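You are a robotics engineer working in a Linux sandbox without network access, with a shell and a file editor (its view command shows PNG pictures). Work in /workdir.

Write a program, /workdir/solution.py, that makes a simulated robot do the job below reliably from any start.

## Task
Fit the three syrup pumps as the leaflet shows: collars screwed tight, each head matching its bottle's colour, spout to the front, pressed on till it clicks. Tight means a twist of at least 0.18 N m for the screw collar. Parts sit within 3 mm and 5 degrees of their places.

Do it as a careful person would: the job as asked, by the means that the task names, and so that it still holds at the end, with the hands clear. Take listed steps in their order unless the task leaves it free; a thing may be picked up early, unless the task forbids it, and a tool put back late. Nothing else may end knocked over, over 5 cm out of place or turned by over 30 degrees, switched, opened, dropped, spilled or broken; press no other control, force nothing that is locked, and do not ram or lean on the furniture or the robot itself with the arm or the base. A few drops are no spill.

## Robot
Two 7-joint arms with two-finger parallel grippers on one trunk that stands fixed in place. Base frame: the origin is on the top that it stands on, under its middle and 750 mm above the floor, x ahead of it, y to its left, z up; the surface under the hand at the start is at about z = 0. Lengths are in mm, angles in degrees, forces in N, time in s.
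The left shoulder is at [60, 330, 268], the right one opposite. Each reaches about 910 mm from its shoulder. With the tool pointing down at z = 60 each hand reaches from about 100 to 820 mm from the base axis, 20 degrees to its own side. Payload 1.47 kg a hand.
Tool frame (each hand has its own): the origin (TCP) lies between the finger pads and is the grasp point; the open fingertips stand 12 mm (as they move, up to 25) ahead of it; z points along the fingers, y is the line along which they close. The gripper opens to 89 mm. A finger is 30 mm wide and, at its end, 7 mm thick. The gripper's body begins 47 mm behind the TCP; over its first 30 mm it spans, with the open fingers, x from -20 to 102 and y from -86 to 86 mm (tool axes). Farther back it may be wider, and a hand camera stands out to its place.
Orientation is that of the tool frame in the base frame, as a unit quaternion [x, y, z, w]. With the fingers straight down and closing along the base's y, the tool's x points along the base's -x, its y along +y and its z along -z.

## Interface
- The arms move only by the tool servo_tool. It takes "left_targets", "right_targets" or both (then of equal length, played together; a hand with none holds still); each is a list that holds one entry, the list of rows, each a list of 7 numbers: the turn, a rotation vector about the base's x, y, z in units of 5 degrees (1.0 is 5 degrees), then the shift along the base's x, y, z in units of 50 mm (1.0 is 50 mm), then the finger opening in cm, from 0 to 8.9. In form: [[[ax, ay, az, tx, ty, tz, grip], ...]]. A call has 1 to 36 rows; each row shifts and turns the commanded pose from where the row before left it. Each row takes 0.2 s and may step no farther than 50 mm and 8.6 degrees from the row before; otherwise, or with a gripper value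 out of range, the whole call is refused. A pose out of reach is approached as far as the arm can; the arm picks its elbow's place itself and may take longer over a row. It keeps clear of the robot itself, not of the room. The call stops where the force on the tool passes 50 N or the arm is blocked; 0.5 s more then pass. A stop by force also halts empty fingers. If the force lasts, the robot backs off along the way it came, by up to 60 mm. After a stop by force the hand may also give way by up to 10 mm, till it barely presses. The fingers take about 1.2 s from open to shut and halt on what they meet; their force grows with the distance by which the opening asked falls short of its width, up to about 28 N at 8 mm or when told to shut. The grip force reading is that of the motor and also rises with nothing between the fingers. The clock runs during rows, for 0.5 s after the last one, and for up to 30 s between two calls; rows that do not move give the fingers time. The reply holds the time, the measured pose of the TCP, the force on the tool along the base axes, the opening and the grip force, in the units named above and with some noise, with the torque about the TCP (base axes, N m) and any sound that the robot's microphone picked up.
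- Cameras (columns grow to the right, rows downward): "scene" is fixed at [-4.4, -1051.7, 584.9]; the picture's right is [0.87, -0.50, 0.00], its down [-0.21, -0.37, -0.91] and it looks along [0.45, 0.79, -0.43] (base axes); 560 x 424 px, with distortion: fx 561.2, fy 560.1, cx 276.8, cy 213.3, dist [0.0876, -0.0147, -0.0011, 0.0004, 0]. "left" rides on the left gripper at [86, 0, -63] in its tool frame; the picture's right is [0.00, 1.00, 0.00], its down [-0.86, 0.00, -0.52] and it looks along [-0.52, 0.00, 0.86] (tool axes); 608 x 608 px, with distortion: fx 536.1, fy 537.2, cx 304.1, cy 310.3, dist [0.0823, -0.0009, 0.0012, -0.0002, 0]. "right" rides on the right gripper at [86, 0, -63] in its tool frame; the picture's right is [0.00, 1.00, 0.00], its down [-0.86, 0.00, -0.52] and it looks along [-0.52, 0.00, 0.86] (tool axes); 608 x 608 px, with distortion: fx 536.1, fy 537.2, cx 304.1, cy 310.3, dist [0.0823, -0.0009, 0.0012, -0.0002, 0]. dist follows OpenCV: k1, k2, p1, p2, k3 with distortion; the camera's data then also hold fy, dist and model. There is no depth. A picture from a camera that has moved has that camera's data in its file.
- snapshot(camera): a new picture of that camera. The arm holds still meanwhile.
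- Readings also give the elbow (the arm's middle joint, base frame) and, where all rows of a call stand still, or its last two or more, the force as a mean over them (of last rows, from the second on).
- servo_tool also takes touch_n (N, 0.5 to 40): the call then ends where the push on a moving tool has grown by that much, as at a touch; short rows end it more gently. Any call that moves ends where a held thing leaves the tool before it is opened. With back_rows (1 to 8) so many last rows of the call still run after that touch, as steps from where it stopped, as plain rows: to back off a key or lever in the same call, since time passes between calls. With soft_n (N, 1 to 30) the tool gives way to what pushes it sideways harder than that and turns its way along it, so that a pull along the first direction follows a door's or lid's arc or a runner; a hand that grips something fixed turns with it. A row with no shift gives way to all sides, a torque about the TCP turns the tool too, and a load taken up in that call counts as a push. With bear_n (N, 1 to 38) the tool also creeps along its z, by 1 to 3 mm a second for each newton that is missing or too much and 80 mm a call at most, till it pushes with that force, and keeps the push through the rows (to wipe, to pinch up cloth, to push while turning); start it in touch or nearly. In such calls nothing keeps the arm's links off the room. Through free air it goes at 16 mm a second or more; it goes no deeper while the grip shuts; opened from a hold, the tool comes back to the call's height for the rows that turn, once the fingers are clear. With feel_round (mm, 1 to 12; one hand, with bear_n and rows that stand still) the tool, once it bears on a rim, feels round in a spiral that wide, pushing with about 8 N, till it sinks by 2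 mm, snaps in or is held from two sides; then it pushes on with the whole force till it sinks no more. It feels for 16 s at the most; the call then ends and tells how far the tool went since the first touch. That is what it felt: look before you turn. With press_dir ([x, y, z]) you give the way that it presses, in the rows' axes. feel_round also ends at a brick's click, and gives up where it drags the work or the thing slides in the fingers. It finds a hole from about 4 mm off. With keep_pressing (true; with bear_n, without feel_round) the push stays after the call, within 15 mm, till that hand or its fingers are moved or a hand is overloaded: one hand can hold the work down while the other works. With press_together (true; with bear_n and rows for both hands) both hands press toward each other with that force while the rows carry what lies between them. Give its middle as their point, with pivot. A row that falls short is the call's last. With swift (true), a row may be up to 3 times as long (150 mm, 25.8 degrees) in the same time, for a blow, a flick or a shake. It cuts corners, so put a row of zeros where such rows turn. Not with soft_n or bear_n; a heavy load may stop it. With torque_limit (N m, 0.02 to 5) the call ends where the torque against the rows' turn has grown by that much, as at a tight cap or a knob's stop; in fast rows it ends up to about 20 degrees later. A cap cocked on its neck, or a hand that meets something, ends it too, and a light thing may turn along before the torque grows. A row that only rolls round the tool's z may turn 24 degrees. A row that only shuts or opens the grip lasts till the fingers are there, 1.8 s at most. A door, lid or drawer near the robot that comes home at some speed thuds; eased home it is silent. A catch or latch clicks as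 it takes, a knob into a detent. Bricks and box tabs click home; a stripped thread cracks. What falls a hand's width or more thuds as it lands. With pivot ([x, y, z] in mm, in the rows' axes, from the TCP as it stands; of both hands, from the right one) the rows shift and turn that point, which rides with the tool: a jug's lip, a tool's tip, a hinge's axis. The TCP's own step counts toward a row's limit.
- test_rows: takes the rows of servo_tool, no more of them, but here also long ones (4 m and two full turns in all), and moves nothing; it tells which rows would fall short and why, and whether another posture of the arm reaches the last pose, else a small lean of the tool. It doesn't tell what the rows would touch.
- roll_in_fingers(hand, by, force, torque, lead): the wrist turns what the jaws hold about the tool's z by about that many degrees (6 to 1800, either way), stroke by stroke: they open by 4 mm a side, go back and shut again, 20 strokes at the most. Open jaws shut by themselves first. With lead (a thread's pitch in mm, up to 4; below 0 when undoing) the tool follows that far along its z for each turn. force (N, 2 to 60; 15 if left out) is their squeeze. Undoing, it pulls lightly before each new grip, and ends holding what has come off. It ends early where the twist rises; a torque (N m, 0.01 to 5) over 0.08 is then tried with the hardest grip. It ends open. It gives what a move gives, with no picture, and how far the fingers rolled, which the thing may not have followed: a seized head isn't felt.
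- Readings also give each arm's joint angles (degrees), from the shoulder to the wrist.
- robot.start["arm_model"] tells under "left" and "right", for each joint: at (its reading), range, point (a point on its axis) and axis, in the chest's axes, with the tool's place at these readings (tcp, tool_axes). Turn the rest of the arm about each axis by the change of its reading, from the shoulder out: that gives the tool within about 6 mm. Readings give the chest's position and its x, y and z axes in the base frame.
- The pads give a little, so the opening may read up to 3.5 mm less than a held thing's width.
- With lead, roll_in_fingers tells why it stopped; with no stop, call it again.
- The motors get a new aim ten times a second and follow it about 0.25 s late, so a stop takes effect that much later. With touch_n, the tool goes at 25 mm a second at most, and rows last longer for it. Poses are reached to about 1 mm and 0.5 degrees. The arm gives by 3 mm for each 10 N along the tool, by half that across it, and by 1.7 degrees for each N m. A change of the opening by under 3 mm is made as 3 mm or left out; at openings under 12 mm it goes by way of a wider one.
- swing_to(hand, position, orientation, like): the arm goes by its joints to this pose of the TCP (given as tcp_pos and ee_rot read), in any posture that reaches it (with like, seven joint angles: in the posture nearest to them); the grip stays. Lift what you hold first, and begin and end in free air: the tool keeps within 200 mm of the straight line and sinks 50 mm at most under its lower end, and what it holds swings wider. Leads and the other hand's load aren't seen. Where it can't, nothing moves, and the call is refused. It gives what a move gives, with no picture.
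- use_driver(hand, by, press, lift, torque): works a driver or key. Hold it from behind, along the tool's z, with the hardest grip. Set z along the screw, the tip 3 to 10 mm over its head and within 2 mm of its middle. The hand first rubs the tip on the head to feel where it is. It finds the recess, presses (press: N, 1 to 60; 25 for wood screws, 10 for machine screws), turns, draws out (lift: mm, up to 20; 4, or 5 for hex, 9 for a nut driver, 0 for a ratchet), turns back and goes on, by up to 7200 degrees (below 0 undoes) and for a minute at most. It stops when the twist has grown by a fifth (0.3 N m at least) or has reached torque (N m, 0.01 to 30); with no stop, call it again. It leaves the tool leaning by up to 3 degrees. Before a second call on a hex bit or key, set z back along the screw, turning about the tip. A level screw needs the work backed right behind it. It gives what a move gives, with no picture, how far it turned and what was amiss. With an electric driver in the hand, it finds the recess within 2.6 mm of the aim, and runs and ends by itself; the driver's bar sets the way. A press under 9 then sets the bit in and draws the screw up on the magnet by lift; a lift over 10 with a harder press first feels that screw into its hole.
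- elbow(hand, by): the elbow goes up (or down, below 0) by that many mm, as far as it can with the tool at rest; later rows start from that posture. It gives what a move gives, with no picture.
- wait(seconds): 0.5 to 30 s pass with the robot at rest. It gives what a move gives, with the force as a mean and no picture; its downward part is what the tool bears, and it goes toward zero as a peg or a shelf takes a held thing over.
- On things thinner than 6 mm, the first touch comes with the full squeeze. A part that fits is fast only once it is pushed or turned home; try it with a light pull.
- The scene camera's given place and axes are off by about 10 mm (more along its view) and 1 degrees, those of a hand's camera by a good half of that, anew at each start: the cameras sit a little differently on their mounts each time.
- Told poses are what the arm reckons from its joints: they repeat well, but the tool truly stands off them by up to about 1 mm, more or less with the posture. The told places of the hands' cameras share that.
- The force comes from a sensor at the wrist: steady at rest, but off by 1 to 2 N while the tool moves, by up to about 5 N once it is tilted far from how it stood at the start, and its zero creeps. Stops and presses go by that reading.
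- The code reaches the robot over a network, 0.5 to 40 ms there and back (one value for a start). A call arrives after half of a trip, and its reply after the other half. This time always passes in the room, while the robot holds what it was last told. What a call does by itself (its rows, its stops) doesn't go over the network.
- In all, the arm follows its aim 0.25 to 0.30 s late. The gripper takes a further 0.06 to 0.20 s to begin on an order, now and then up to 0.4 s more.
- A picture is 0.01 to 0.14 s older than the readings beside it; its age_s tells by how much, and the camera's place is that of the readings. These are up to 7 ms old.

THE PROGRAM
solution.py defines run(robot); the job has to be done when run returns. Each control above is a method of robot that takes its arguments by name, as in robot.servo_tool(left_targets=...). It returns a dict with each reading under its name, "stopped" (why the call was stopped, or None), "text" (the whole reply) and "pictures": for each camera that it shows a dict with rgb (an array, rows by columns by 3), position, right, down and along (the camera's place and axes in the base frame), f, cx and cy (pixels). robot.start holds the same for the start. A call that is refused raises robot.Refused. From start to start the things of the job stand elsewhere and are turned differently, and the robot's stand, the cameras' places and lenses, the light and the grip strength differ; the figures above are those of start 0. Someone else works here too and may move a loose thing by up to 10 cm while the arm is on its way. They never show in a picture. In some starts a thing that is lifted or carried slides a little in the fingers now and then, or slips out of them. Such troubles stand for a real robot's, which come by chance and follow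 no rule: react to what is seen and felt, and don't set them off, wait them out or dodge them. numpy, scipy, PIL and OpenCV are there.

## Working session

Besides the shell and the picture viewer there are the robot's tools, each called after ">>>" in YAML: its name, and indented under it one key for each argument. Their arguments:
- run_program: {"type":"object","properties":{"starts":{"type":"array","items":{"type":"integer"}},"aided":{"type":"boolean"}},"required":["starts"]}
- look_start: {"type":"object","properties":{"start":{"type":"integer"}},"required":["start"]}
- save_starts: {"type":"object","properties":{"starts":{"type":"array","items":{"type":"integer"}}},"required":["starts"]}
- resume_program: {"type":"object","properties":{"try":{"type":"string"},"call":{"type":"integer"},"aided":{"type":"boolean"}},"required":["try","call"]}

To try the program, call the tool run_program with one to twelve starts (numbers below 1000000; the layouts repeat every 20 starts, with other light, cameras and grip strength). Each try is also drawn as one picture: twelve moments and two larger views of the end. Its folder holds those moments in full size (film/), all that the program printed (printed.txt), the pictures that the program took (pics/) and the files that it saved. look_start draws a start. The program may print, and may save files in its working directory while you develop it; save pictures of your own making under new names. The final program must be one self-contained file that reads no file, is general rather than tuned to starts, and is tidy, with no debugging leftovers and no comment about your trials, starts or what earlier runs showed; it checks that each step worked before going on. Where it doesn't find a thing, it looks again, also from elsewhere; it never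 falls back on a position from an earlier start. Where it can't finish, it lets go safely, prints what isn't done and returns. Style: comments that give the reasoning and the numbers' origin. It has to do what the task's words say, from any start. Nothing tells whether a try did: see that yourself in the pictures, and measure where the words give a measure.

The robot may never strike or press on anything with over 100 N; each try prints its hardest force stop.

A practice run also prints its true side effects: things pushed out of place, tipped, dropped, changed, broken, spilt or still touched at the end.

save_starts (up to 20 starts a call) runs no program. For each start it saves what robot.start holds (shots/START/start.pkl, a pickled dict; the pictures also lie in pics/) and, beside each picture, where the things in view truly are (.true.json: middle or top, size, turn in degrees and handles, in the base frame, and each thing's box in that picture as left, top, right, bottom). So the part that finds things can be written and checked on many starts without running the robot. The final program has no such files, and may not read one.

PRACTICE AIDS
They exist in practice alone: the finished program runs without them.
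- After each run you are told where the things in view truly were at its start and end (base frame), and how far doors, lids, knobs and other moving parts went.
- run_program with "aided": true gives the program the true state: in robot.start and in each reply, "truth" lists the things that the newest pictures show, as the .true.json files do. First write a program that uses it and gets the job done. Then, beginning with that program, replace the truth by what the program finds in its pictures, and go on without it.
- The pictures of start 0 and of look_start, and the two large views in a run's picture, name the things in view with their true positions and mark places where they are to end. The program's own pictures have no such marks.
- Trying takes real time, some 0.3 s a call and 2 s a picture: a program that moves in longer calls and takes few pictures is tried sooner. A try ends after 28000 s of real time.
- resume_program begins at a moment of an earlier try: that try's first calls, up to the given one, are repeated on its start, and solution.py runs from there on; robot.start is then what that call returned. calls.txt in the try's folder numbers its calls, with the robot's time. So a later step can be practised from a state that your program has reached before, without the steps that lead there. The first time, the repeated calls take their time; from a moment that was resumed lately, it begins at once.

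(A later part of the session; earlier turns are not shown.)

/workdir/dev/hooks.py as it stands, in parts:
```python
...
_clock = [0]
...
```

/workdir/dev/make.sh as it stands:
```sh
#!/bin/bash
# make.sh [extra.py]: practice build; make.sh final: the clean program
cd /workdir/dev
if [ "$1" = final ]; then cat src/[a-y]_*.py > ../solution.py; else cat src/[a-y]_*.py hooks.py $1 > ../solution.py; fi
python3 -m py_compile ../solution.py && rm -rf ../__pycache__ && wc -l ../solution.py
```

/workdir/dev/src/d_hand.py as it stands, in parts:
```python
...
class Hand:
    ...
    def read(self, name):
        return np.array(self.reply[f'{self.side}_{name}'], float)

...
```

```bash
cd /workdir/dev; cat src/e_station.py
```

```text
# ---------------------------------------------------------------- the station

@dataclass(eq=False)
class Kind:
    """A kind of part. Heights are in its own frame, unless said otherwise."""
    name: str
    whole: list         # its shape
    waiting: list       # what it is spotted by where it waits
    fitted: list        # what shows of it on a bottle
    ring: tuple         # the height and the radii of the circles on it that show from above
    waits: float        # its origin's height in the base frame, on the board or in the holder
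    home: np.ndarray    # its pose when fitted, from the neck's rim
    perch: float        # how far over home it rests till it is fastened
    grips: tuple        # where it can be gripped, the best first: the height of the pads, and the width

    def surface(self):
        return np.vstack([body.surface() for body in self.whole])


PUMP = Kind('pump', PUMP_TOP + PUMP_BODY + DIP_TUBE, PUMP_TOP + PUMP_BODY, PUMP_TOP, (2.5, (15,)),
            130, up(0), 0, ((11, 16), (34, 10)))
COLLAR = Kind('collar', COLLAR_BODY, COLLAR_BODY, COLLAR_BODY, (0, (8.55, 19)),
              28, up(7), 7.5, ((-10, 39),))
HEAD = Kind('head', HEAD_BODY + SPOUT, HEAD_BODY, HEAD_BODY + SPOUT, (0, (13.5,)),
            34, up(56) @ spin(-90), 6, ((-10, 28), (-30, 22)))
KINDS = (PUMP, COLLAR, HEAD)

# Seen from the front, the leaflet shows red, yellow and green from left to right. The rack's x runs
# that way, so its front is -y; its origin is the middle neck's rim.
COLOURS = ('red', 'yellow', 'green')
HUES = np.array([352, 44, 140])
PITCH = 95
BOARD = 8               # its thickness
RIM_HEIGHT = 142        # 143 on the board, a little less where the rack overhangs it
WORK_AREA = ((60, 700), (-680, 460))
SEEN = 0.55             # the least support that counts as a sighting


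@dataclass(eq=False)
class Thing:
    """A part, or a bottle (kind None). Each sighting is a view and the pixel of the thing's origin in it."""
    kind: Kind
    colour: int
    pose: np.ndarray
    support: float = 0
    sightings: tuple = ()


def colour_of(rgb):
    """The index of this colour in COLOURS, or None for a dull or another one."""
    hue, saturation, _ = cv2.cvtColor(np.float32(rgb).reshape(1, 1, 3), cv2.COLOR_RGB2HSV)[0, 0]
    off = abs(wrap(hue - HUES))
    return int(off.argmin()) if saturation > 0.2 and off.min() < 40 else None


def colour_in(views, T):
    """The colour that most views show for a head at T."""
    top = carry(T, 10 * circle(16))
    colours = [colour_of(view.colour(top)) for view in views if view.shows(top).all()]
    return max(colours, key=colours.count, default=None)


def stack(count):
    """The shape of a neck with its first `count` parts on, from its rim."""
    return NECK + [body for kind in KINDS[:count] for body in placed(kind.fitted, kind.home)]


def leeway_of(kind, T, level, height, tilt, turn):
    """The leeway for a part at T, in its own frame, from that along and about the base's axes."""
    shifts, turns = (norm(T[:3, :3].T * base, axis=1) for base in ((level, level, height), (tilt, tilt, turn)))
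    return (*shifts, *turns[:2], turns[2] * (kind is HEAD))


def turned_to_spout(T, views):
    """The head's pose T, turned about its axis to where the views show a spout's edges."""
    return max((T @ spin(angle) for angle in range(0, 360, 3)),
               key=lambda T: sum(view.match(SPOUT, T, HEAD_BODY) for view in views))


def gather(things):
    """Merge the sightings of each thing; the best attested come first."""
    merged = []
    for thing in sorted(things, key=lambda t: -t.support):
        for other in merged:
            if thing.colour == other.colour and norm(thing.pose[:2, 3] - other.pose[:2, 3]) < 28:
                if all(thing.sightings[0][0] is not view for view, _ in other.sightings):
                    other.support += thing.support
                    other.sightings += thing.sightings
                break
        else:
            merged.append(thing)
    return sorted(merged, key=lambda t: -t.support)


def columns(shape, T):
    """Upright columns that cover a shape, as rows of x, y, top and radius."""
    rows = []
    for body in placed(shape, T):
        radii, heights = body.outline.T
        for height in np.linspace(heights[0], heights[-1], int(np.ptp(heights) / 10) + 2):
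            radius = np.interp(height + np.arange(-5, 6), heights, radii).max()
            x, y, z = carry(body.frame, (0, 0, height))
            rows.append((x, y, z + radius * norm(body.frame[:2, 2]), radius))
    return rows


def room(points, obstacles):
    """How far the nearest of these columns is from any of the points."""
    points, obstacles = np.float32(points), np.float32(obstacles)
    x, y, z = np.moveaxis(points[:, None] - obstacles[:, :3], -1, 0)
    return np.maximum(np.hypot(x, y) - obstacles[:, 3], z).min()


class Station:
    """What is known of the rack and the parts."""

    def __init__(self):
        self.rack = None
        self.fitted = [0, 0, 0]     # how many parts are home on each bottle
        self.touched = False        # whether anything may have been put on a bottle yet
        self.loose = []
        self.held = None            # the part in the fingers; its pose is where it was taken from
        self.places = {kind: [] for kind in KINDS}      # where parts were seen waiting

    def rim(self, bottle):
        return self.rack @ pose(((bottle - 1) * PITCH, 0, 0))

    def offset(self, thing, bottle):
        """The part's pose from where it belongs on this bottle."""
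        return inv(self.rim(bottle) @ thing.kind.home) @ thing.pose

    def bottle_under(self, thing):
        """The bottle that this part is on top of, or None."""
        return next((i for i in range(3) if norm(self.offset(thing, i)[:3, 3] * (1, 1, 0.4)) < 12), None)

    def sits_on(self, thing, bottle):
        """Whether the part sits squarely on this bottle, ready to be fastened."""
        off = self.offset(thing, bottle)
        return (thing.colour in (None, bottle) and self.fitted[bottle] == KINDS.index(thing.kind)
                and norm(off[:2, 3]) < 4 and tilt_of(off) < 7 and -3 < off[2, 3] < thing.kind.perch + 3.5)

    def missing(self, kind):
        """The colours (None but for heads) of the parts of this kind whose whereabouts are unknown."""
        colours = [i if kind is HEAD else None for i in range(3) if self.fitted[i] <= KINDS.index(kind)]
        for thing in [*self.loose, self.held]:
            if thing and thing.kind is kind and thing.colour in colours:
                colours.remove(thing.colour)
        return colours

    def rack_shape(self):
        return [body for i in range(3) for body in placed(stack(self.fitted[i]), pose(((i - 1) * PITCH, 0, 0)))]

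    def obstacles(self, *without):
        """Columns that cover everything known, but for these loose parts and these bottles' tops."""
        rows = [(60, side * 330, 420, 70) for side in (-1, 1)]              # the arms' bases
        rows += [(x, y, 72, 45) for x, y in self.places[PUMP]]             # the pumps' holder
        for thing in self.loose:
            rows += columns(thing.kind.whole, thing.pose) if thing not in without else []
        if self.rack is not None:
            for length, width, top in ((142, 47, -104), (134, 39, -22)):    # the tray and the bottles
                corners = itertools.product(np.linspace(16 - length, length - 16, 15), (16 - width, 0, width - 16))
                rows += [(*carry(self.rack, (x, y, top)), 17) for x, y in corners]
            for bottle in {0, 1, 2} - set(without):
                rows += columns(stack(self.fitted[bottle]), self.rim(bottle))
        return rows

    def showing(self, views, T):
        """The views that have a free line of sight to just over T."""
        at, obstacles = T[:3, 3] + (0, 0, 5), self.obstacles()
        return [view for view in views
                if view.shows(at[None]).all() and room(np.linspace(at, view.camera[:3, 3], 80)[:60], obstacles) > 0]

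    # ------------------------------------------------------------ the rack

    def spot_bottles(self, view):
        perched = [count + 1 for count in self.fitted if count < 3 and self.touched]
        for count in {*self.fitted, *perched}:
            last = KINDS[count - 1]
            height, radii = (last.home[2, 3] + last.ring[0], last.ring[1]) if count else (0, (12.2, 15.2))
            shape = [body for body in stack(count) if body.rims]
            for centre in view.rings(RIM_HEIGHT + height, radii):
                T = pose(centre) @ up(-height)
                colour = colour_of(view.colour(carry(T @ up(-24), 28 * circle(24))))
                if colour is not None and count - self.fitted[colour] in (0, 1):
                    T, support = refine(shape, T, [view], (3, 3, 8, 0, 0, 0))
                    if support > SEEN:
                        yield Thing(None, colour, T, support, ((view, view.project(T[:3, 3])),))

    def find_rack(self, views):
        """Any two bottles at the right distance tell the rack's pose. Returns its bottles."""
        bottles = gather([bottle for view in views for bottle in self.spot_bottles(view)])
        pairs = [(a, b) for a, b in itertools.permutations(bottles, 2) if a.colour < b.colour
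                 and abs(norm(b.pose[:2, 3] - a.pose[:2, 3]) / (b.colour - a.colour) - PITCH) < 10]
        if not pairs:
            return []
        a, b = max(pairs, key=lambda pair: pair[0].support * pair[1].support)
        T = a.pose @ spin(bearing(b.pose[:3, 3] - a.pose[:3, 3])) @ pose(((1 - a.colour) * PITCH, 0, 0))
        self.rack = refine(self.rack_shape(), T, views, (4, 4, 5, 0.5, 2, 2))[0]
        return [t for t in bottles if norm(self.rim(t.colour)[:2, 3] - t.pose[:2, 3]) < 25]

    def track_rack(self, views):
        """Follow small moves of the rack, which may also rock where it overhangs the board."""
        cover = [body for thing in self.loose if self.bottle_under(thing) is not None
                 for body in placed(thing.kind.fitted, inv(self.rack) @ thing.pose)]
        self.rack, support = locate(self.rack_shape(), self.rack, views, (3, 3, 0.7, 0.3, 0.7, 1), cover)
        if support < 0.4:
            self.rack = None
            raise Trouble('the rack is not where it was')

    # ------------------------------------------------------------ the parts

    def spot_parts(self, view, kind):
        """Parts that stand upright on the board or in the holder."""
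        for centre in view.rings(kind.waits + kind.ring[0], kind.ring[1]):
            colour = colour_of(view.colour(carry(pose(centre), (8 if kind is HEAD else 12) * circle(16))))
            # What seems to lie behind something known is that thing itself, taken at a wrong height.
            if (colour is None) != (kind is HEAD) and self.showing([view], pose(centre)):
                T, support = refine(kind.waiting, pose(centre) @ up(-kind.ring[0]), [view], (3, 3, 8, 0, 0, 0))
                if support > SEEN:
                    yield Thing(kind, colour, T, support, ((view, view.project(T[:3, 3])),))

    def spot_on(self, bottle, kind, views):
        """The part of this kind on top of this bottle, or None. It is noted among the loose parts."""
        self.loose = [thing for thing in self.loose if self.bottle_under(thing) != bottle]
        rim = self.rim(bottle)
        T = rim @ kind.home @ up(kind.perch / 2)
        below = placed(stack(KINDS.index(kind)), inv(T) @ rim)
        T, support = locate(kind.fitted[:1], T, views, (1.5, 1.5, 4, 1.5, 1.5, 0), below)
        colour = colour_in(views, T) if kind is HEAD else None
        if support < SEEN or colour not in self.missing(kind):
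            return None
        if kind is HEAD:
            T = refine(kind.fitted, turned_to_spout(T, views), views, (0.3, 0.3, 0.5, 0.5, 0.5, 4))[0]
        self.loose.append(Thing(kind, colour, T, support))
        return self.loose[-1]

    def confirm(self, thing, views, leeway):
        """Fit a part to all views that should show it; a chance likeness holds in only one of them."""
        views = self.showing(views, thing.pose)
        if views and thing.colour in self.missing(thing.kind):
            shape = thing.kind.waiting
            if thing.kind is HEAD:
                shape, thing.pose = HEAD.whole, turned_to_spout(locate(shape, thing.pose, views, leeway)[0], views)
            thing.pose, thing.support = locate(shape, thing.pose, views, leeway)
            return thing.support > SEEN

    def find_parts(self, views, close_views):
        """Forget where the loose parts were, and find them on the bottles or where they wait."""
        self.loose = []
        for bottle, count in enumerate(self.fitted):
            if count < 3 and self.touched:
                self.spot_on(bottle, KINDS[count], close_views)
        self.track_rack(close_views)
        for kind in KINDS:
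            for thing in gather([part for view in views for part in self.spot_parts(view, kind)]):
                if self.confirm(thing, views, (2, 2, 4, 0, 0, 3)):
                    self.loose.append(thing)
                    self.places[kind].append(thing.pose[:2, 3])

    def calibrate(self, hand, views):
        """Find the camera's mount that brings all sightings of each bottle and part to one point.
        Returns the typical misfit, in half pixels."""
        marks = self.find_rack(views)
        for kind in KINDS:
            marks += gather([part for view in views for part in self.spot_parts(view, kind)])[:3]
        marks = [t for t in marks if len(t.sightings) > 1]
        start = np.concatenate([np.zeros(6)] + [t.pose[:3, 3] for t in marks])
        heights = np.array([t.kind.waits if t.kind else RIM_HEIGHT for t in marks])
        doubt = np.array([1 if t.kind else 5 for t in marks])

        def misfit(x):
            hand.mount = hand.told_mount @ pose(x[:3], x[3:6])
            places = x[6:].reshape(-1, 3)
            pixels = [view.project(at) - seen for at, t in zip(places, marks) for view, seen in t.sightings]
            return np.concatenate([np.ravel(pixels) / 0.5, (places[:, 2] - heights) / doubt, x[:3] / 15, x[3:6]])

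        if len(marks) < 4:
            return np.inf
        return np.median(abs(misfit(least_squares(misfit, start, loss='soft_l1').x)))
```

```bash
cd /workdir/dev; cat src/f_job.py
```

```text
# ---------------------------------------------------------------- the job

SPOTS = ((320, -340), (320, -120), (320, 100), (480, -80))      # these views cover the board
MORE_SPOTS = ((200, -500), (430, -440), (210, -120), (220, 120), (460, 180), (500, -240))
LEANS = (0, 12, -12, 24, -24, 40, -40, 55, -55, 70, -70, 90, -90, 125, -125)
PLAY = 18       # how much wider than a part the fingers open round it
BACK = 65       # how far the hand stands back from a part before and after a grip
TIGHT = 0.33    # N m
ATTEMPTS = 8


class Job:
    def __init__(self, robot):
        self.hand, self.idle = Hand(robot, 'right'), Hand(robot, 'left')
        self.station = Station()
        self.hold = None        # the held part's pose in the tool's frame
        self.width = 0          # and its width between the pads
        self.tried = []         # the tool poses that were planned for the part now due

    # ------------------------------------------------------------ getting about

    def lifted(self, T, hanging=0):
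        """The pose T raised to where the hand passes over the leaflet (265 high), and what hangs
        that far from it over the bottles' tops (200)."""
        return up(max(0, 280 - T[2, 3], 204 + hanging - T[2, 3])) @ T

    def hanging(self, kind, hold):
        return norm(carry(hold, kind.surface), axis=1).max()

    def aloft(self, T):
        held = self.station.held
        return self.lifted(T, self.hanging(held.kind, self.hold) if held else 0)

    def rise(self):
        T = self.aloft(self.hand.aim)
        if T[2, 3] > self.hand.aim[2, 3] + 2:
            self.hand.go(T)

    def travel(self, T):
        self.rise()
        self.hand.swing(self.aloft(T))
        if self.hand.aim[2, 3] > T[2, 3] + 1:
            self.hand.go(T, careful=True)

    def upright(self, bottle, height, side=150):
        """The tool along the bottle's axis, this high over its rim. `side` is the camera's bearing round
        the tool, from the way out from the shoulder."""
        rim = self.station.rim(bottle)
        yaw = bearing(rim[:3, 3] - self.hand.shoulder) + side + 180 - bearing(rim[:3, 0])
        return rim @ up(height) @ downward(yaw)

    # ------------------------------------------------------------ planning

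    def workable(self, options, kind, *without):
        """Of (cost, tool pose, part's pose, width) options, yield the tool poses and widths that have
        room and are in reach, the best first."""
        obstacles, ranked = self.station.obstacles(*without), []
        for cost, T, part, width in options:
            points = hand_points(width + PLAY)
            gap = min(room(carry(end, points), obstacles) for end in (T, T @ up(-BACK)))
            tries = sum(norm(T[:3, 3] - other[:3, 3]) < 15 and norm(turn_of(inv(T) @ other)) < 25 for other in self.tried)
            if gap > 3 and tries < 2:
                # The leaflet leans behind the parts, so camera and wrist had better be on the robot's side.
                cost += max(0, 20 - gap) + 10 * tries + 1.5 * T[0, 0] - 5 * T[0, 2]
                ranked.append((cost, T, inv(T) @ part, width))
        for _, T, hold, width in sorted(ranked, key=lambda option: option[0]):
            back = T @ up(-BACK)
            if all(self.hand.joints_for(*way) is not None
                   for way in ((self.lifted(T, self.hanging(kind, hold)), T), (self.lifted(back), back, T))):
                yield T, width

    def over_floor(self, T, width, kind, part):
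        """Whether the hand stays over what the part stands on: the board, or the table beside it."""
        floor = BOARD if carry(part, kind.surface)[:, 2].min() > BOARD / 2 else 0
        return carry(T, hand_points(width))[:, 2].min() > floor + 1.5

    def grips(self, thing):
        """The pads close level on the part's sides. Leaning the hand from the part's axis gains reach
        close to the arm's base, room beside the rack, and a hold on a part that has fallen over."""
        kind, options = thing.kind, []
        upward = bearing(thing.pose[2]) if 10 < tilt_of(thing.pose) < 170 else 0
        for (rank, (height, width)), yaw, lean in itertools.product(enumerate(kind.grips), range(0, 360, 20), LEANS):
            turn = downward(upward + yaw, lean)
            if abs((thing.pose @ turn)[2, 1]) > 0.2 or (thing.pose @ turn)[2, 2] > -0.55:
                continue
            for depth in (6, 3, 0, -2):     # how far the fingertips reach past that point of the axis
                T = thing.pose @ up(height) @ turn @ up(depth - fingertip(width))
                x, y, z = carry(inv(T) @ thing.pose, kind.surface).T
                in_the_way = (abs(x) < 16.5) & (abs(y) > width / 2 + 1) & (z < fingertip(width) + 1.5) | (z < -38)
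                if not in_the_way.any() and self.over_floor(T, width, kind, thing.pose):
                    # A spout that points at the camera hides the stem from it.
                    cost = 0.3 * abs(lean) + 5 * rank - 0.5 * depth + 4 * (kind is HEAD and upward + yaw == 180)
                    options.append((cost, T, thing.pose, width))
                    break
        return self.workable(options, kind, thing)

    def placings(self, kind, hold, width, bottle):
        """The tool poses that bring a part, held so, home on the bottle. A head that can't be put on
        with its spout to the front is turned afterwards."""
        home = self.station.rim(bottle) @ kind.home
        options = [((kind is HEAD and yaw != 0) * (30 + abs(yaw) / 5), home @ spin(yaw) @ inv(hold), home @ spin(yaw), width)
                   for yaw in range(-180, 180, 15)]
        return self.workable([option for option in options if option[1][2, 2] < 0.2], kind, bottle)

    def plans(self, thing, bottle):
        """The grips on a part with which it can go straight onto the bottle."""
        for T, width in self.grips(thing):
            if next(self.placings(thing.kind, inv(T) @ thing.pose, width, bottle), None):
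                yield T, width

    # ------------------------------------------------------------ looking

    def look(self, T):
        self.travel(T)
        view = self.hand.snapshot()
        if self.station.held:
            view.blot_out(self.station.held.kind.whole, view.tool @ self.hold)
        return view

    def look_down(self, spot):
        """A picture of this spot from nearly straight above, as a list that is empty if it is out of reach."""
        turn = downward(bearing(spot - self.hand.shoulder[:2]) + 180, -20) @ pose(turn=turn_of(self.hand.mount))
        for distance in (470, 400):
            T = pose((*spot, 0)) @ turn @ up(-distance) @ inv(self.hand.mount)
            if self.hand.joints_for(self.aloft(T)) is not None:
                return [self.look(self.aloft(T))]
        return []

    def look_round(self, bottle, sides):
        return [self.look(self.aloft(self.upright(bottle, 140, side))) for side in sides]

    def survey(self):
        """Find the rack and all loose parts anew, looking from more places while anything is missing."""
        station, hand, more = self.station, self.hand, list(MORE_SPOTS)
        if not station.held:
            hand.set_grip(89)
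        views = [view for spot in SPOTS for view in self.look_down(spot)]
        while not station.find_rack(views):
            if not more:
                raise Trouble('the rack is nowhere to be seen')
            views += self.look_down(more.pop())
        # Turning the tool on the spot shows exactly where its axis runs in the camera's picture.
        close_views = self.look_round(1, (-120, 0, 120))
        views += close_views
        if not hand.calibrated:
            station.calibrate(hand, views)
            if station.calibrate(hand, views) > 1.5:
                hand.mount = hand.told_mount
                raise Trouble('the pictures do not agree on where things are')
            hand.calibrated = True
            station.find_rack(views)
        station.find_parts(views, close_views)
        if any(map(station.missing, KINDS)) and not station.held:
            views += [view for spot in more for view in self.look_down(spot)]
            station.find_parts(views, close_views)

    def examine(self, kind, bottle):
        """Look at the part on a bottle from two sides."""
        views = self.look_round(bottle, (-120, 120))
        thing = self.station.spot_on(bottle, kind, views)
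        self.station.track_rack(views)
        if not (thing and self.station.sits_on(thing, bottle)):
            raise Trouble(f'the {kind.name} does not sit on its bottle')
        return thing

    def check_hold(self):
        """See how the part lies in the fingers now; it may have slid or pivoted between the pads.
        Returns the view, for whatever else it shows."""
        kind, view = self.station.held.kind, self.hand.snapshot()
        square = spin(bearing(inv(self.hold)[:3, 1]) - 90)      # turns the part's y to the closing line
        for scale in (1, 3):
            T, support = locate(placed(kind.whole, inv(square)), view.tool @ self.hold @ square, [view],
                                (2 * scale, 0.7, 3 * scale, 0.4, 3 * scale, 3 * scale * (kind is HEAD)))
            if support > SEEN:
                break
        if support < 0.45 or abs(self.hand.opening - self.width) > 4:
            raise Trouble(f'the {kind.name} is not as it was in the fingers')
        self.hold = inv(view.tool) @ T @ inv(square)
        view.blot_out(kind.whole, view.tool @ self.hold)
        return view

    # ------------------------------------------------------------ handling

    def take(self, thing, T, width):
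        """Close the fingers on a part, with the tool at about T. Returns the force reading before that."""
        hand, kind, grip = self.hand, thing.kind, inv(thing.pose) @ T
        self.tried.append(T)
        self.rise()
        hand.set_grip(width + PLAY)
        self.travel(T @ up(-BACK))
        views = []
        for _ in range(2):      # from a little way off, and again with the fingers round it
            views.append(hand.snapshot())
            shape = kind.waiting if kind is PUMP else kind.whole
            thing.pose, support = locate(shape, thing.pose, views, leeway_of(kind, thing.pose, 3, 0.7, 1, 4))
            if support < 0.5:
                raise Trouble(f'the {kind.name} is not where it was')
            hand.go(thing.pose @ grip, careful=True)
        zero = hand.force
        hand.set_grip(0)
        self.width, self.hold = width, inv(hand.tool) @ thing.pose
        if abs(hand.opening - width) > 3:
            self.release()
            raise Trouble(f'the fingers did not close on the {kind.name}')
        return zero

    def pick(self, thing, T, width):
        self.take(thing, T, width)
        self.station.touched = True
        try:
            self.hand.go(up(60) @ self.hand.aim, careful=True)
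        except Trouble:
            self.release()
            raise
        self.station.loose.remove(thing)
        self.station.held = thing
        self.check_hold()

    def release(self):
        self.hand.set_grip(self.width + PLAY)
        self.station.held = None
        self.hand.go(self.hand.tool @ up(-BACK), careful=True)

    def set_down(self, part):
        """Put the held part down at this pose."""
        self.travel(up(5) @ part @ inv(self.hold))
        self.hand.move(up(-15) @ self.hand.aim, touch_n=3)
        self.release()

    def relax(self, zero):
        """Take the load off the tool, so that nothing springs when the fingers open."""
        for _ in range(8):
            load = self.hand.force - zero
            if norm(load * (1, 1, 0.5)) < 1.2:
                break
            self.hand.move(pose(load * (0.11, 0.11, 0.3)) @ self.hand.aim, rest=3)

    def press(self, axis, zero, force):
        """Push along -axis in short steps till a click or this force. The arm gives about 1 mm for
        every 2 to 3 N, and bends sideways too, so each step also yields to the side load."""
        hand = self.hand
        for _ in range(25):
            load = hand.force - zero
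            along = load @ axis
            step = 0.13 * (load - along * axis) - min(2, (force + 1 - along) / 3) * axis
            if 'snap' in hand.heard or along > force or hand.move(pose(step) @ hand.aim, rest=3):
                break

    def line_up(self, bottle):
        """Bring the held part to just over the bottle. Returns the pose that it is to go down to."""
        hand, station, kind = self.hand, self.station, self.station.held.kind
        T, _ = next(self.placings(kind, self.hold, self.width, bottle), (None, None))
        if T is None:
            self.set_down(station.held.pose)
            raise Trouble(f'the {kind.name} cannot be brought to its bottle in this grip')
        self.tried.append(T)
        seat = inv(station.rim(bottle)) @ T @ self.hold
        top = 0 if kind is PUMP else PUMP.surface[:, 2].max()
        meets = top - kind.surface[:, 2].min() - kind.home[2, 3]        # the first possible contact, over home
        self.travel(station.rim(bottle) @ seat @ up(meets + 60) @ inv(self.hold))
        for gap in (32, 4):     # the part hides what lies less than about 30 mm under it
            view = self.check_hold()
            station.track_rack([view])
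            rim = refine(stack(station.fitted[bottle]), station.rim(bottle), [view], (1, 1, 0.4, 0.3, 0.3, 0))[0]
            T = rim @ seat @ up(meets + gap) @ inv(self.hold)
            hand.go(T, careful=True)
        hand.settle(T)
        return rim @ seat

    def put_on(self, bottle):
        """Lower the held part onto the bottle till it bears, and let go."""
        hand, kind = self.hand, self.station.held.kind
        home = self.line_up(bottle)
        axis, zero = home[:3, 2], hand.force

        def height():
            return (inv(home) @ hand.tool @ self.hold)[2, 3]

        hand.heard = ''
        hand.move(pose(-axis * (height() + 2)) @ hand.aim, touch_n=4)
        # A pump's cone and a collar round the stem find their own way; a head's socket is 14 mm deep.
        if height() > {PUMP: 30, COLLAR: 30, HEAD: 12}[kind]:
            raise Trouble(f'the {kind.name} met something on its way down')
        if kind is HEAD:        # far enough onto the stem to stay there
            self.press(axis, zero, 15)
        self.relax(zero)
        self.release()

    # ------------------------------------------------------------ the leaflet's steps

    def seat_pump(self, bottle):
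        """A pump only has to rest on the neck."""
        self.examine(PUMP, bottle)

    def reach_collar(self, collar, bottle):
        hand, (height, self.width) = self.hand, COLLAR.grips[0]
        height += COLLAR.home[2, 3] + self.station.offset(collar, bottle)[2, 3] - 6 + fingertip(self.width)
        hand.set_grip(self.width + PLAY)
        self.travel(self.upright(bottle, height))
        hand.settle(self.upright(bottle, height))

    def twist_tight(self):
        """Turn the collar on till the twist is nearly twice the 0.18 N m asked for, which takes some
        12 degrees. Pressing down with about 10 N meanwhile keeps the rack from turning along."""
        hand, twist = self.hand, 0
        hand.move(hand.aim, rest=3)
        zero, unloaded = hand.force, hand.read('moment')
        hand.set_grip(0)
        hand.move(hand.aim @ up(5))
        for _ in range(25):
            if twist > TIGHT or hand.move(hand.aim @ spin(1.5), rest=3):
                break
            twist = (unloaded - hand.read('moment')) @ hand.tool[:3, 2]
        hand.move(hand.aim @ up(-5), rest=1)
        return twist > TIGHT

    def tighten_collar(self, bottle):
        self.reach_collar(self.examine(COLLAR, bottle), bottle)
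        try:        # the thread has three turns, and up to one more passes before it catches
            tight = any(self.hand.roll(720) for _ in range(3)) and self.twist_tight()
        finally:
            self.release()
        collar = self.examine(COLLAR, bottle)
        if tight and self.station.offset(collar, bottle)[2, 3] > 2.5:
            self.reach_collar(collar, bottle)
            self.hand.roll(-1260)
            self.release()
            raise Trouble('the collar jammed before it was down')
        if not tight:
            raise Trouble('the collar did not come tight')

    def turn_head(self, head, bottle, angle):
        hand = self.hand
        turns = [head.pose @ spin(share * angle) @ inv(head.pose) for share in (0, 0.5, 1)]
        for T, width in self.grips(head):
            if hand.joints_for(self.lifted(T), *(turn @ T for turn in turns)) is not None:
                zero = self.take(head, T, width)
                try:
                    self.relax(zero)
                    hand.go(head.pose @ spin(angle) @ inv(head.pose) @ hand.aim)
                    self.relax(zero)
                finally:
                    self.release()
                return
        raise Trouble('the head cannot be gripped to turn it')

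    def click_head(self, head, bottle):
        """The pads slip at 29 N and a head may need up to 45, so the shut fingertips press on its top."""
        hand, axis = self.hand, self.station.rim(bottle)[:3, 2]
        hand.set_grip(0)
        over = self.upright(bottle, HEAD.home[2, 3] + self.station.offset(head, bottle)[2, 3] + fingertip(0) + 5)
        self.travel(over)
        zero = hand.force
        hand.move(over @ up(10), touch_n=3)
        self.press(axis, zero, 46)
        hand.move(over, rest=1)
        self.rise()
        hand.set_grip(60)

    def fasten_head(self, bottle):
        for _ in range(7):
            head = self.examine(HEAD, bottle)
            off = self.station.offset(head, bottle)
            if abs(bearing(off[:3, 0])) > 2.5:
                self.turn_head(head, bottle, np.clip(-bearing(off[:3, 0]), -70, 70))
            elif off[2, 3] > 2:
                self.click_head(head, bottle)
            else:
                return
        raise Trouble('the head does not go home')

    def deliver(self, kind, bottle):
        station = self.station
        things = [t for t in station.loose if t.kind is kind and t.colour in (None, bottle)]
        if any(station.sits_on(thing, bottle) for thing in things):
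            return
        if not station.held:
            things = [thing for thing in things if not any(station.sits_on(thing, other) for other in range(3))]
            plan = next(((thing, *grip) for thing in things for grip in self.plans(thing, bottle)), None)
            if not plan:
                raise Trouble(f'no {kind.name} is seen where the hand can take it')
            self.pick(*plan)
        self.put_on(bottle)

    def recover(self):
        """After any trouble, look at everything again, unless a part is still held and the rack known."""
        station = self.station
        if station.held and self.hand.opening < self.width - 4:
            station.held = None
        if not station.held or station.rack is None:
            self.survey()

    def fit(self, kind, bottle):
        station, self.tried = self.station, []
        fasten = {PUMP: self.seat_pump, COLLAR: self.tighten_collar, HEAD: self.fasten_head}[kind]
        for attempt in range(ATTEMPTS):
            try:
                if attempt or station.rack is None:
                    self.recover()
                self.deliver(kind, bottle)
                fasten(bottle)
                station.loose = [thing for thing in station.loose if not station.sits_on(thing, bottle)]
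                station.fitted[bottle] += 1
                return
            except Trouble as trouble:
                print(f'{COLOURS[bottle].capitalize()} bottle: {trouble}.')
        if station.held:
            self.set_down(station.held.pose)

    def work(self):
        self.idle.swing(pose((250, 545, 400)) @ downward(180))      # out of the working arm's way
        for number, kind in enumerate(KINDS):
            for bottle in range(3):
                if self.station.fitted[bottle] == number:
                    self.fit(kind, bottle)
        self.rise()


def run(robot):
    job = Job(robot)
    try:
        job.work()
    except Trouble as trouble:
        print(f'Stopped: {trouble}.')
    for colour, count in zip(COLOURS, job.station.fitted):
        if count < 3:
            print(f'Not done on the {colour} bottle: {", ".join(kind.name for kind in KINDS[count:])}.')
```

```bash
cd /workdir/dev; cat hooks.py; echo -------; cat x_drop.py; echo ------; cat tv.py; echo ------; cat rv.py; echo -----; cat t11.py; ls ../runs | tail -30; df -h /workdir | tail -1
```

```text
# ================= practice-only hooks (not in the final program) =================
import pickle, time, traceback, functools, sys
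np.set_printoptions(precision=2, suppress=True, linewidth=200)
_run = run
_T0 = time.time()
_clock = [0]
_truth = [None]
def _log(*a): print(f'[{_clock[0]:6.1f}|{time.time()-_T0:5.0f}]', *a, flush=True)
def _P(T): return f'{T[:3,3]} {turn_of(T)}' if T is not None else 'None'
class _Rec:
    def __init__(s, r):
        s.r = r; s.start = r.start; s.Refused = r.Refused; s.log = [('start', {}, s.strip(r.start))]; s.pic = 0; s.n = 0
    def strip(s, rep):
        rep = dict(rep)
        if rep.get('pictures'):
            rep['pictures'] = {k: {**v, 'rgb': cv2.imencode('.png', v['rgb'])[1]} for k, v in rep['pictures'].items()}
        return rep
    def __getattr__(s, name):
        def call(**kw):
            try: rep = getattr(s.r, name)(**kw)
            except s.Refused as e:
                s.log.append((name, kw, str(e))); _log('REFUSED', name, e); raise
            s.n += 1
            s.log.append((name, kw, s.strip(rep))); _clock[0] = rep.get('clock', _clock[0])
            if name == 'snapshot':
                s.pic += 1; _log(f'    pic {s.pic} (call {s.n})')
                if 'truth' in rep: _truth[0] = rep['truth']
            if name == 'test_rows' and 'short' in rep['text']: _log('  test_rows', rep['text'])
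            if rep.get('heard') or rep.get('stopped') or name == 'roll_in_fingers':
                _log(f'  call {s.n}', name, 'heard', rep.get('heard'), 'stopped', str(rep.get('stopped'))[:60], rep.get('right_tcp_pos'), rep.get('right_contact_force'), 'w', rep.get('right_gripper_width'), rep.get('fingers rolled', ''), rep.get('strokes', ''))
            return rep
        return call
def _wrap(cls, name, show):
    if not hasattr(cls, name): print('no hook for', name); return
    f = getattr(cls, name)
    @functools.wraps(f)
    def g(self, *a, **k):
        r = f(self, *a, **k); show(self, r, *a); return r
    setattr(cls, name, g)
def _near(at, word):
    ts = [t for t in (_truth[0] or []) if word(t['name'])]
    if not ts: return ''
    t = min(ts, key=lambda t: norm(np.subtract(t['centre'], at)))
    return f"| true {t['centre']} yaw {t['yaw']} tilt {t['tilt']}"
_WORD = {'pump': lambda n: 'pump' in n and 'head' not in n and 'holder' not in n, 'collar': lambda n: 'collar' in n, 'head': lambda n: 'head' in n}
def _T(x): return f"{x.kind.name} {x.colour} {x.pose[:3,3]} tilt {tilt_of(x.pose):.1f} yaw {bearing(x.pose[:3,0]):.1f} s {x.support:.2f} n {len(x.sightings)}"
def _show_station(S):
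    _log('SURVEY rack', _P(S.rack), 'fitted', S.fitted)
    for x in S.loose: _log('    ', _T(x))
_wrap(Job, 'survey', lambda j, r, *a: _show_station(j.station))
_wrap(Station, 'calibrate', lambda s, r, h, v: _log('calibrate', round(r, 2), _P(inv(h.told_mount) @ h.mount)))
_wrap(Job, 'examine', lambda j, r, kind, b: _log('EXAMINE', kind.name, b, 'off', _P(j.station.offset(r, b)), round(r.support, 2), 'rack yaw %.1f' % bearing(j.station.rack[:3, 0]), _near(r.pose[:3, 3], _WORD[kind.name])))
_wrap(Job, 'press', lambda j, r, axis, zero, f: _log('press:', f, j.hand.tool[:3, 3], 'F', j.hand.force - zero, j.hand.heard))
_wrap(Job, 'pick', lambda j, r, thing, T, w: _log('PICKED', _T(thing), 'w', j.hand.opening, 'tool z', j.hand.tool[:3, 2], j.hand.read('joint angles')))
_wrap(Job, 'line_up', lambda j, r, b: _log('lined up', b, 'off', _P(inv(r) @ j.hand.tool @ j.hold), 'tool z', j.hand.tool[:3, 2]))
_wrap(Job, 'turn_head', lambda j, r, h, b, a: _log('TURNED', b, round(a, 1)))
_wrap(Job, 'set_down', lambda j, r, p: _log('SET DOWN', _P(p)))
_locate = locate
def locate(shape, T, views, leeway, cover=()):
    r = _locate(shape, T, views, leeway, cover)
    _log(f'    locate[{sys._getframe(1).f_code.co_name}]', 'moved', _P(inv(T) @ r[0]), 'support', round(r[1], 2))
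    if 'SHOW' in globals(): SHOW(sys._getframe(1).f_code.co_name, shape, r[0], views, cover)
    return r
_move = Hand.move
def _m(self, T, rest=0, **o):
    r = _move(self, T, rest, **o)
    if rest == 3: _log('      step', self.tool[:3, 3], 'F', self.force, 'M', self.read('moment'), self.reply.get('heard') or '')
    return r
Hand.move = _m
def run(robot):
    rec = _Rec(robot)
    try: _run(rec)
    except Exception: print(traceback.format_exc())
    _log('END')
    if 'REPLAY' not in globals(): pickle.dump(rec.log, open('replay.pkl', 'wb'))
-------

def _run(robot):
    job = Job(robot); S = job.station; hand = job.hand
    rng = np.random.default_rng(int(abs(robot.start['left_tcp_pos'][0]) * 10 + robot.start['pictures']['right']['f'] * 10))
    job.idle.swing(pose((250, 545, 400)) @ downward(180))
    job.survey()
    def pictures():
        hand.set_grip(89); seen = {}
        def note():
            for t in _truth[0]:
                if 'pump' in t['name'] and 'holder' not in t['name'] or 'collar' in t['name']: seen[(t['name'], tuple(t['centre']))] = t
        for spot in SPOTS:
            job.look_down(spot); note()
        for side in (-120, 0, 120):
            job.look_round(1, (side,)); note()
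        for spot in MORE_SPOTS:
            job.look_down(spot); note()
        for t in seen.values(): _log('TRUE', t['name'], t['centre'], t['size'], t['yaw'], t['tilt'], t['foot_top_z'])
    def drop(kind, bottle):
        things = [t for t in S.loose if t.kind is kind and t.colour in (None, bottle) and S.bottle_under(t) is None]
        plan = next(((thing, *grip) for thing in things for grip in job.plans(thing, bottle)), None)
        if not plan: return
        job.pick(*plan)
        phase = rng.choice(3, p=(0.25, 0.3, 0.45))
        T, _ = next(job.placings(kind, job.hold, job.width, bottle))
        if phase == 0:
            goal = job.aloft(hand.aim); goal = up((goal[2, 3] - hand.aim[2, 3]) * rng.uniform(0, .7)) @ hand.aim
            hand.go(goal); goal = up(60) @ goal
        elif phase == 1:
            job.rise(); a = hand.aim[:3, 3].copy(); b = job.aloft(T)[:3, 3]; u = rng.uniform(0, .7)
            hand.go(pose((b - a) * u) @ hand.aim); goal = pose(unit(b - a) * 90) @ hand.aim
        else:
            job.line_up(bottle)
            hand.go(up(rng.uniform(10, 70)) @ hand.aim); goal = up(-8) @ hand.aim
        _log('DROP', kind.name, bottle, 'phase', phase, hand.tool[:3, 3])
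        hand.grip = job.width + 5
        try: hand.move(goal, rest=5)
        except Trouble: pass
        hand.set_grip(job.width + 25); S.held = None; job.rise()
    for kind in KINDS:
        for bottle in range(3):
            job.tried = []
            try:
                if kind is PUMP and rng.random() < 0.6:
                    job.deliver(kind, bottle); S.fitted[bottle] = 1
                else: drop(kind, bottle)
            except Trouble as t:
                _log('trouble', t); S.held = None; hand.set_grip(89); job.rise()
                if S.rack is None: S.rack = rack
            rack = S.rack
        pictures()
------
import sys,pickle,json,glob,os,time,types
sys.path.insert(0,'/workdir/dev')
exec(''.join(open(f).read() for f in sorted(glob.glob('/workdir/dev/src/[a-y]_*.py'))))
from vis import draw,save
np.set_printoptions(precision=2,suppress=True,linewidth=200)
def fake(start=0):
    return types.SimpleNamespace(start=pickle.load(open(f'/workdir/shots/{start}/start.pkl','rb')))
def snap(f,hand):
    d=pickle.load(open(f,'rb')); hand.reply=d['last']; return View(list(d['snap']['pictures'].values())[0],hand)
def over(v,shape,T,cover=(),gain=1.3):
    P,n=v.edges(shape,T,cover); uv=v.project(carry(T,P)); g,c=v.nearest_edges(uv,n,1.5); ok=(c>.2)&(abs(g)<1.1)
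    return draw(v,[(uv[ok],(0,255,0)),(uv[~ok],(255,0,255))],gain=gain)
------
exec(open('/workdir/dev/tv.py').read())
import re
class Run:
    def __init__(s,name):
        s.name=name; s.log=pickle.load(open(f'/workdir/runs/{name}/replay.pkl','rb'))
        s.text=open(f'/workdir/runs/{name}/printed.txt').read()
        start=s.dec(s.log[0][2]); s.job=Job(types.SimpleNamespace(start=start)); s.hand=s.job.hand
        m=re.findall(r'calibrate \S+ \[(.*?)\] \[(.*?)\]',s.text)
        if m: s.hand.mount=s.hand.told_mount@pose(*[[float(x) for x in a.split()] for a in m[-1]])
        s.pics=[None]; last=start
        for name,kw,rep in s.log[1:]:
            if name=='snapshot': s.pics.append((last,rep))
            elif isinstance(rep,dict) and 'right_tcp_pos' in rep: last=rep
        m=re.findall(r'SURVEY rack \[(.*?)\] \[(.*?)\]',s.text)
        s.racks=[pose(*[[float(x) for x in a.split()] for a in q]) for q in m]
    def dec(s,rep):
        rep=dict(rep); rep['pictures']={k:{**v,'rgb':cv2.imdecode(v['rgb'],1)} for k,v in rep['pictures'].items()}; return rep
    def view(s,n):
        last,rep=s.pics[n]; s.hand.reply=last
        v=View(s.dec(rep)['pictures']['right'],s.hand); v.truth=rep.get('truth'); return v
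-----
exec(open('/workdir/dev/tv.py').read())
import lay
def setup(s):
    job=Job(fake(s)); S=job.station; heads=0
    for t in lay.things(s):
        c=np.array(t['centre'],float)
        if t['name']=='syrup rack': S.rack=pose((c[0],c[1],143),(0,0,t['yaw']))
        if t['name']=='syrup pump': S.loose.append(Thing(PUMP,None,pose((c[0],c[1],130)))); S.places[PUMP].append(c[:2])
        if t['name']=='screw collar': S.loose.append(Thing(COLLAR,None,pose((c[0],c[1],28))))
        if t['name']=='pump head':
            T=pose((c[0],c[1],34),(0,0,t['yaw']-90))@pose((-0,0,0)); S.loose.append(Thing(HEAD,heads,T)); heads+=1
    return job
if __name__=='__main__':
  for s in map(int,sys.argv[1:]):
    job=setup(s); S=job.station; print('start',s,len(S.loose),S.rack[:3,3],bearing(S.rack[:3,0]))
    for kind in KINDS:
        for b in range(3):
            t0=time.time(); job.tried=[]
            things=[t for t in S.loose if t.kind is kind and t.colour in (None,b)]
            plan=next(((thing,*g) for thing in things for g in job.plans(thing,b)),None)
            if not plan: print('  ',kind.name,b,'NO PLAN',[t.pose[:3,3] for t in things]); S.fitted[b]+=1; continue
            th,T,w=plan; P,_=next(job.placings(kind,inv(T)@th.pose,w,b))
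            S.loose.remove(th); 
            off=inv(S.rim(b)@kind.home)@P@inv(T)@th.pose
            S.fitted[b]+=1
            print(f'   {kind.name:6} {b} at {th.pose[:3,3]} lean {180-tilt_of(T):.0f} cam {bearing(T[:3,0]):.0f} w {w} tcp z {T[2,3]:.1f} -> cam {bearing(P[:3,0]):.0f} yawoff {bearing(off[:3,0]):.0f}  {time.time()-t0:.1f}s',
              [job.hand.joints_for(job.aloft(job.upright(b,140,sd))) is not None for sd in (-120,0,120)], job.hand.joints_for(job.lifted(job.upright(b,20)),job.upright(b,20)) is not None)
006_start0
007_start8
008_start8
009_start8
010_start8
011_start8
012_start8
013_start1
013_start12
013_start16
013_start9
014_start1
014_start11
014_start16
014_start2
014_start4
014_start9
015_start11
016_start20
016_start23
016_start25
016_start26
016_start27
016_start30
016_start33
016_start34
016_start35
016_start37
016_start38
016_start39
/dev/vda        252G  3.5G   78G   5% /
```

```bash
cd /workdir/dev; python3 - <<'E'
s=open('hooks.py').read()
s=s.replace("""def _log(*a): print(f'[{_clock[0]:6.1f}|{time.time()-_T0:5.0f}]', *a, flush=True)""",
"""_print = print
_LOG = sys.stdout if 'REPLAY' in globals() else open('log.txt', 'w')
def _log(*a): _print(f'[{_clock[0]:6.1f}|{time.time()-_T0:5.0f}]', *a, flush=True, file=_LOG)
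def print(*a):
    if 'REPLAY' not in globals(): _print(*a)
    _log('>>>', *a)""")
open('hooks.py','w').write(s)
s=open('rv.py').read()
s=s.replace("s.text=open(f'/workdir/runs/{name}/printed.txt').read()","s.text=open([f for f in glob.glob(f'/workdir/runs/{name}/**/*.txt',recursive=True) if f.endswith('log.txt')].__add__([f'/workdir/runs/{name}/printed.txt'])[0]).read()")
open('rv.py','w').write(s)
E
ls ../runs/016_start20 | head; ./make.sh
```

```text
calls.txt
film
film.png
pics
printed.txt
replay.pkl
solution.py
1274 ../solution.py
```

>>> run_program:
  starts: [4,16,19,15]
  aided: true

```text
start 4: the program ran to its end; ended at 1272 s after 640 calls; force stops 0; side effects: none; picture: runs/017_start4/film.png
truly, at the start (base frame, mm): syrup rack middle [427.0, -140.0, 74.0], turned -177.0 degrees; syrup pump middle [245.0, 91.0, 92.0], turned -87.0 degrees; syrup pump middle [314.0, 95.0, 92.0], turned -87.0 degrees; syrup pump middle [384.0, 98.0, 92.0], turned -87.0 degrees; screw collar middle [208.0, -68.0, 18.0], turned 33.0 degrees; pump head middle [320.0, -367.0, 21.0], turned -67.0 degrees; screw collar middle [232.0, -140.0, 18.0], turned -87.0 degrees; pump head middle [230.0, -355.0, 21.0], turned -122.0 degrees; screw collar middle [234.0, -202.0, 18.0], turned -87.0 degrees; pump head middle [417.0, -369.0, 21.0], turned 56.0 degrees; pump holder middle [314.0, 95.0, 36.0], turned -87.0 degrees; short blue board middle [307.0, -136.0, 4.0], turned -87.0 degrees; leaflet middle [585.0, -470.0, 133.0], turned -90.0 degrees
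truly, at the end (base frame, mm): syrup rack middle [429.0, -139.0, 74.0], turned -177.0 degrees; syrup pump middle [335.0, -144.0, 105.0], turned -85.0 degrees; syrup pump middle [429.0, -140.0, 103.0], turned -84.0 degrees; syrup pump middle [525.0, -135.0, 102.0], turned -84.0 degrees; screw collar middle [525.0, -135.0, 137.0], turned -62.0 degrees; pump head middle [525.0, -116.0, 183.0], turned -178.0 degrees; screw collar middle [430.0, -139.0, 138.0], turned -90.0 degrees; pump head middle [429.0, -121.0, 184.0], turned -178.0 degrees; screw collar middle [335.0, -144.0, 139.0], turned -60.0 degrees; pump head middle [336.0, -125.0, 186.0], turned -177.0 degrees; short blue board middle [307.0, -136.0, 4.0], turned -87.0 degrees; pump holder middle [315.0, 95.0, 36.0], turned -87.0 degrees
Red bottle: the fingers did not close on the collar.

start 16: the program ran to its end; ended at 1348 s after 694 calls; force stops 0; side effects: none; picture: runs/017_start16/film.png
truly, at the start (base frame, mm): syrup rack middle [359.0, -186.0, 76.0], turned -71.0 degrees; syrup pump middle [265.0, 79.0, 92.0], turned -93.0 degrees; syrup pump middle [335.0, 75.0, 92.0], turned -93.0 degrees; syrup pump middle [404.0, 72.0, 92.0], turned -93.0 degrees; screw collar middle [232.0, -70.0, 18.0], turned -93.0 degrees; pump head middle [292.0, -385.0, 21.0], turned -73.0 degrees; screw collar middle [217.0, -130.0, 18.0], turned -68.0 degrees; pump head middle [204.0, -363.0, 21.0], turned -128.0 degrees; screw collar middle [225.0, -230.0, 18.0], turned -93.0 degrees; pump head middle [392.0, -399.0, 21.0], turned -33.0 degrees; pump holder middle [335.0, 75.0, 36.0], turned -93.0 degrees; short blue board middle [303.0, -153.0, 4.0], turned -93.0 degrees;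 leaflet middle [585.0, -470.0, 133.0], turned -90.0 degrees
truly, at the end (base frame, mm): syrup rack middle [360.0, -186.0, 76.0], turned -71.0 degrees; syrup pump middle [391.0, -276.0, 105.0], turned -105.0 degrees; syrup pump middle [360.0, -186.0, 105.0], turned -89.0 degrees; syrup pump middle [328.0, -96.0, 105.0], turned -102.0 degrees; screw collar middle [360.0, -186.0, 140.0], turned -77.0 degrees; pump head middle [310.0, -101.0, 186.0], turned -73.0 degrees; screw collar middle [329.0, -96.0, 140.0], turned 34.0 degrees; pump head middle [342.0, -192.0, 186.0], turned -71.0 degrees; screw collar middle [390.0, -275.0, 140.0], turned -121.0 degrees; pump head middle [373.0, -282.0, 186.0], turned -70.0 degrees; short blue board middle [304.0, -153.0, 4.0], turned -93.0 degrees; leaflet middle [585.0, -470.0, 133.0], turned -90.0 degrees; pump holder middle [335.0, 76.0, 36.0], turned -93.0 degrees
Red bottle: the part slipped out of the fingers.
Yellow bottle: the collar is not where it was.

start 19: the program ran to its end; ended at 1254 s after 634 calls; force stops 0; side effects: none; picture: runs/017_start19/film.png
truly, at the start (base frame, mm): syrup rack middle [463.0, -116.0, 74.0], turned -175.0 degrees; syrup pump middle [268.0, 74.0, 92.0], turned -90.0 degrees; syrup pump middle [338.0, 73.0, 92.0], turned -90.0 degrees; syrup pump middle [408.0, 73.0, 92.0], turned -90.0 degrees; screw collar middle [242.0, -76.0, 18.0], turned -90.0 degrees; pump head middle [316.0, -388.0, 21.0], turned -70.0 degrees; screw collar middle [250.0, -179.0, 18.0], turned -38.0 degrees; pump head middle [226.0, -370.0, 21.0], turned -125.0 degrees; screw collar middle [232.0, -288.0, 18.0], turned 180.0 degrees; pump head middle [416.0, -399.0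, 21.0], turned -30.0 degrees; short blue board middle [317.0, -157.0, 4.0], turned -90.0 degrees; leaflet middle [585.0, -470.0, 133.0], turned -90.0 degrees; pump holder middle [338.0, 73.0, 36.0], turned -90.0 degrees
truly, at the end (base frame, mm): syrup rack middle [464.0, -115.0, 74.0], turned -178.0 degrees; syrup pump middle [370.0, -118.0, 105.0], turned -90.0 degrees; syrup pump middle [559.0, -112.0, 101.0], turned -89.0 degrees; syrup pump middle [464.0, -116.0, 103.0], turned -89.0 degrees; screw collar middle [560.0, -112.0, 136.0], turned -127.0 degrees; pump head middle [560.0, -94.0, 182.0], turned -179.0 degrees; screw collar middle [465.0, -115.0, 138.0], turned -58.0 degrees; pump head middle [465.0, -97.0, 184.0], turned -178.0 degrees; screw collar middle [370.0, -118.0, 139.0], turned -94.0 degrees; pump head middle [370.0, -100.0, 186.0], turned -177.0 degrees; short blue board middle [317.0, -157.0, 4.0], turned -90.0 degrees; pump holder middle [338.0, 73.0, 36.0], turned -90.0 degrees
Red bottle: the head is not where it was.

start 15: the program ran to its end; ended at 702 s after 437 calls; force stops 0; side effects: none; picture: runs/017_start15/film.png
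truly, at the start (base frame, mm): syrup rack middle [438.0, -6.0, 74.0], turned -41.0 degrees; syrup pump middle [247.0, 183.0, 92.0], turned -91.0 degrees; syrup pump middle [317.0, 181.0, 92.0], turned -91.0 degrees; syrup pump middle [387.0, 180.0, 92.0], turned -91.0 degrees; screw collar middle [219.0, 34.0, 18.0], turned -91.0 degrees; pump head middle [289.0, -290.0, 21.0], turned -4.0 degrees; screw collar middle [217.0, -46.0, 18.0], turned -91.0 degrees; pump head middle [222.0, -283.0, 21.0], turned -143.0 degrees; screw collar middle [221.0, -190.0, 18.0], turned 18.0 degrees; pump head middle [401.0, -315.0, 21.0], turned 15.0 degrees; pump holder middle [317.0, 181.0, 36.0], turned -91.0 degrees; short blue board middle [292.0, -48.0, 4.0], turned -91.0 degrees; leaflet middle [576.0, -388.0, 133.0], turned -92.0 degrees
truly, at the end (base frame, mm): syrup rack middle [438.0, -6.0, 74.0], turned -41.0 degrees; syrup pump middle [510.0, -68.0, 101.0], turned -88.0 degrees; syrup pump middle [438.0, -6.0, 103.0], turned -99.0 degrees; syrup pump middle [367.0, 57.0, 105.0], turned -86.0 degrees; screw collar middle [366.0, 59.0, 168.0], turned -83.0 degrees; pump head middle [289.0, -290.0, 21.0], turned -4.0 degrees; screw collar middle [369.0, 57.0, 149.0], turned -64.0 degrees; pump head middle [222.0, -283.0, 21.0], turned -143.0 degrees; screw collar middle [231.0, -194.0, 18.0], turned 20.0 degrees; pump head middle [401.0, -315.0, 21.0], turned 15.0 degrees; short blue board middle [292.0, -48.0, 4.0], turned -91.0 degrees; pump holder middle [317.0, 181.0, 36.0], turned -91.0 degrees; leaflet middle [576.0, -388.0, 133.0], turned -92.0 degrees
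Red bottle: the collar does not sit on its bottle.
Red bottle: the collar does not sit on its bottle.
Red bottle: the collar met something on its way down.
Red bottle: the collar met something on its way down.
Red bottle: the collar met something on its way down.
Red bottle: the rack is not where it was.
Red bottle: the collar met something on its way down.
Red bottle: the collar met something on its way down.
Stopped: the part slipped out of the fingers.
Not done on the red bottle: collar, head.
Not done on the yellow bottle: collar, head.
Not done on the green bottle: collar, head.
```

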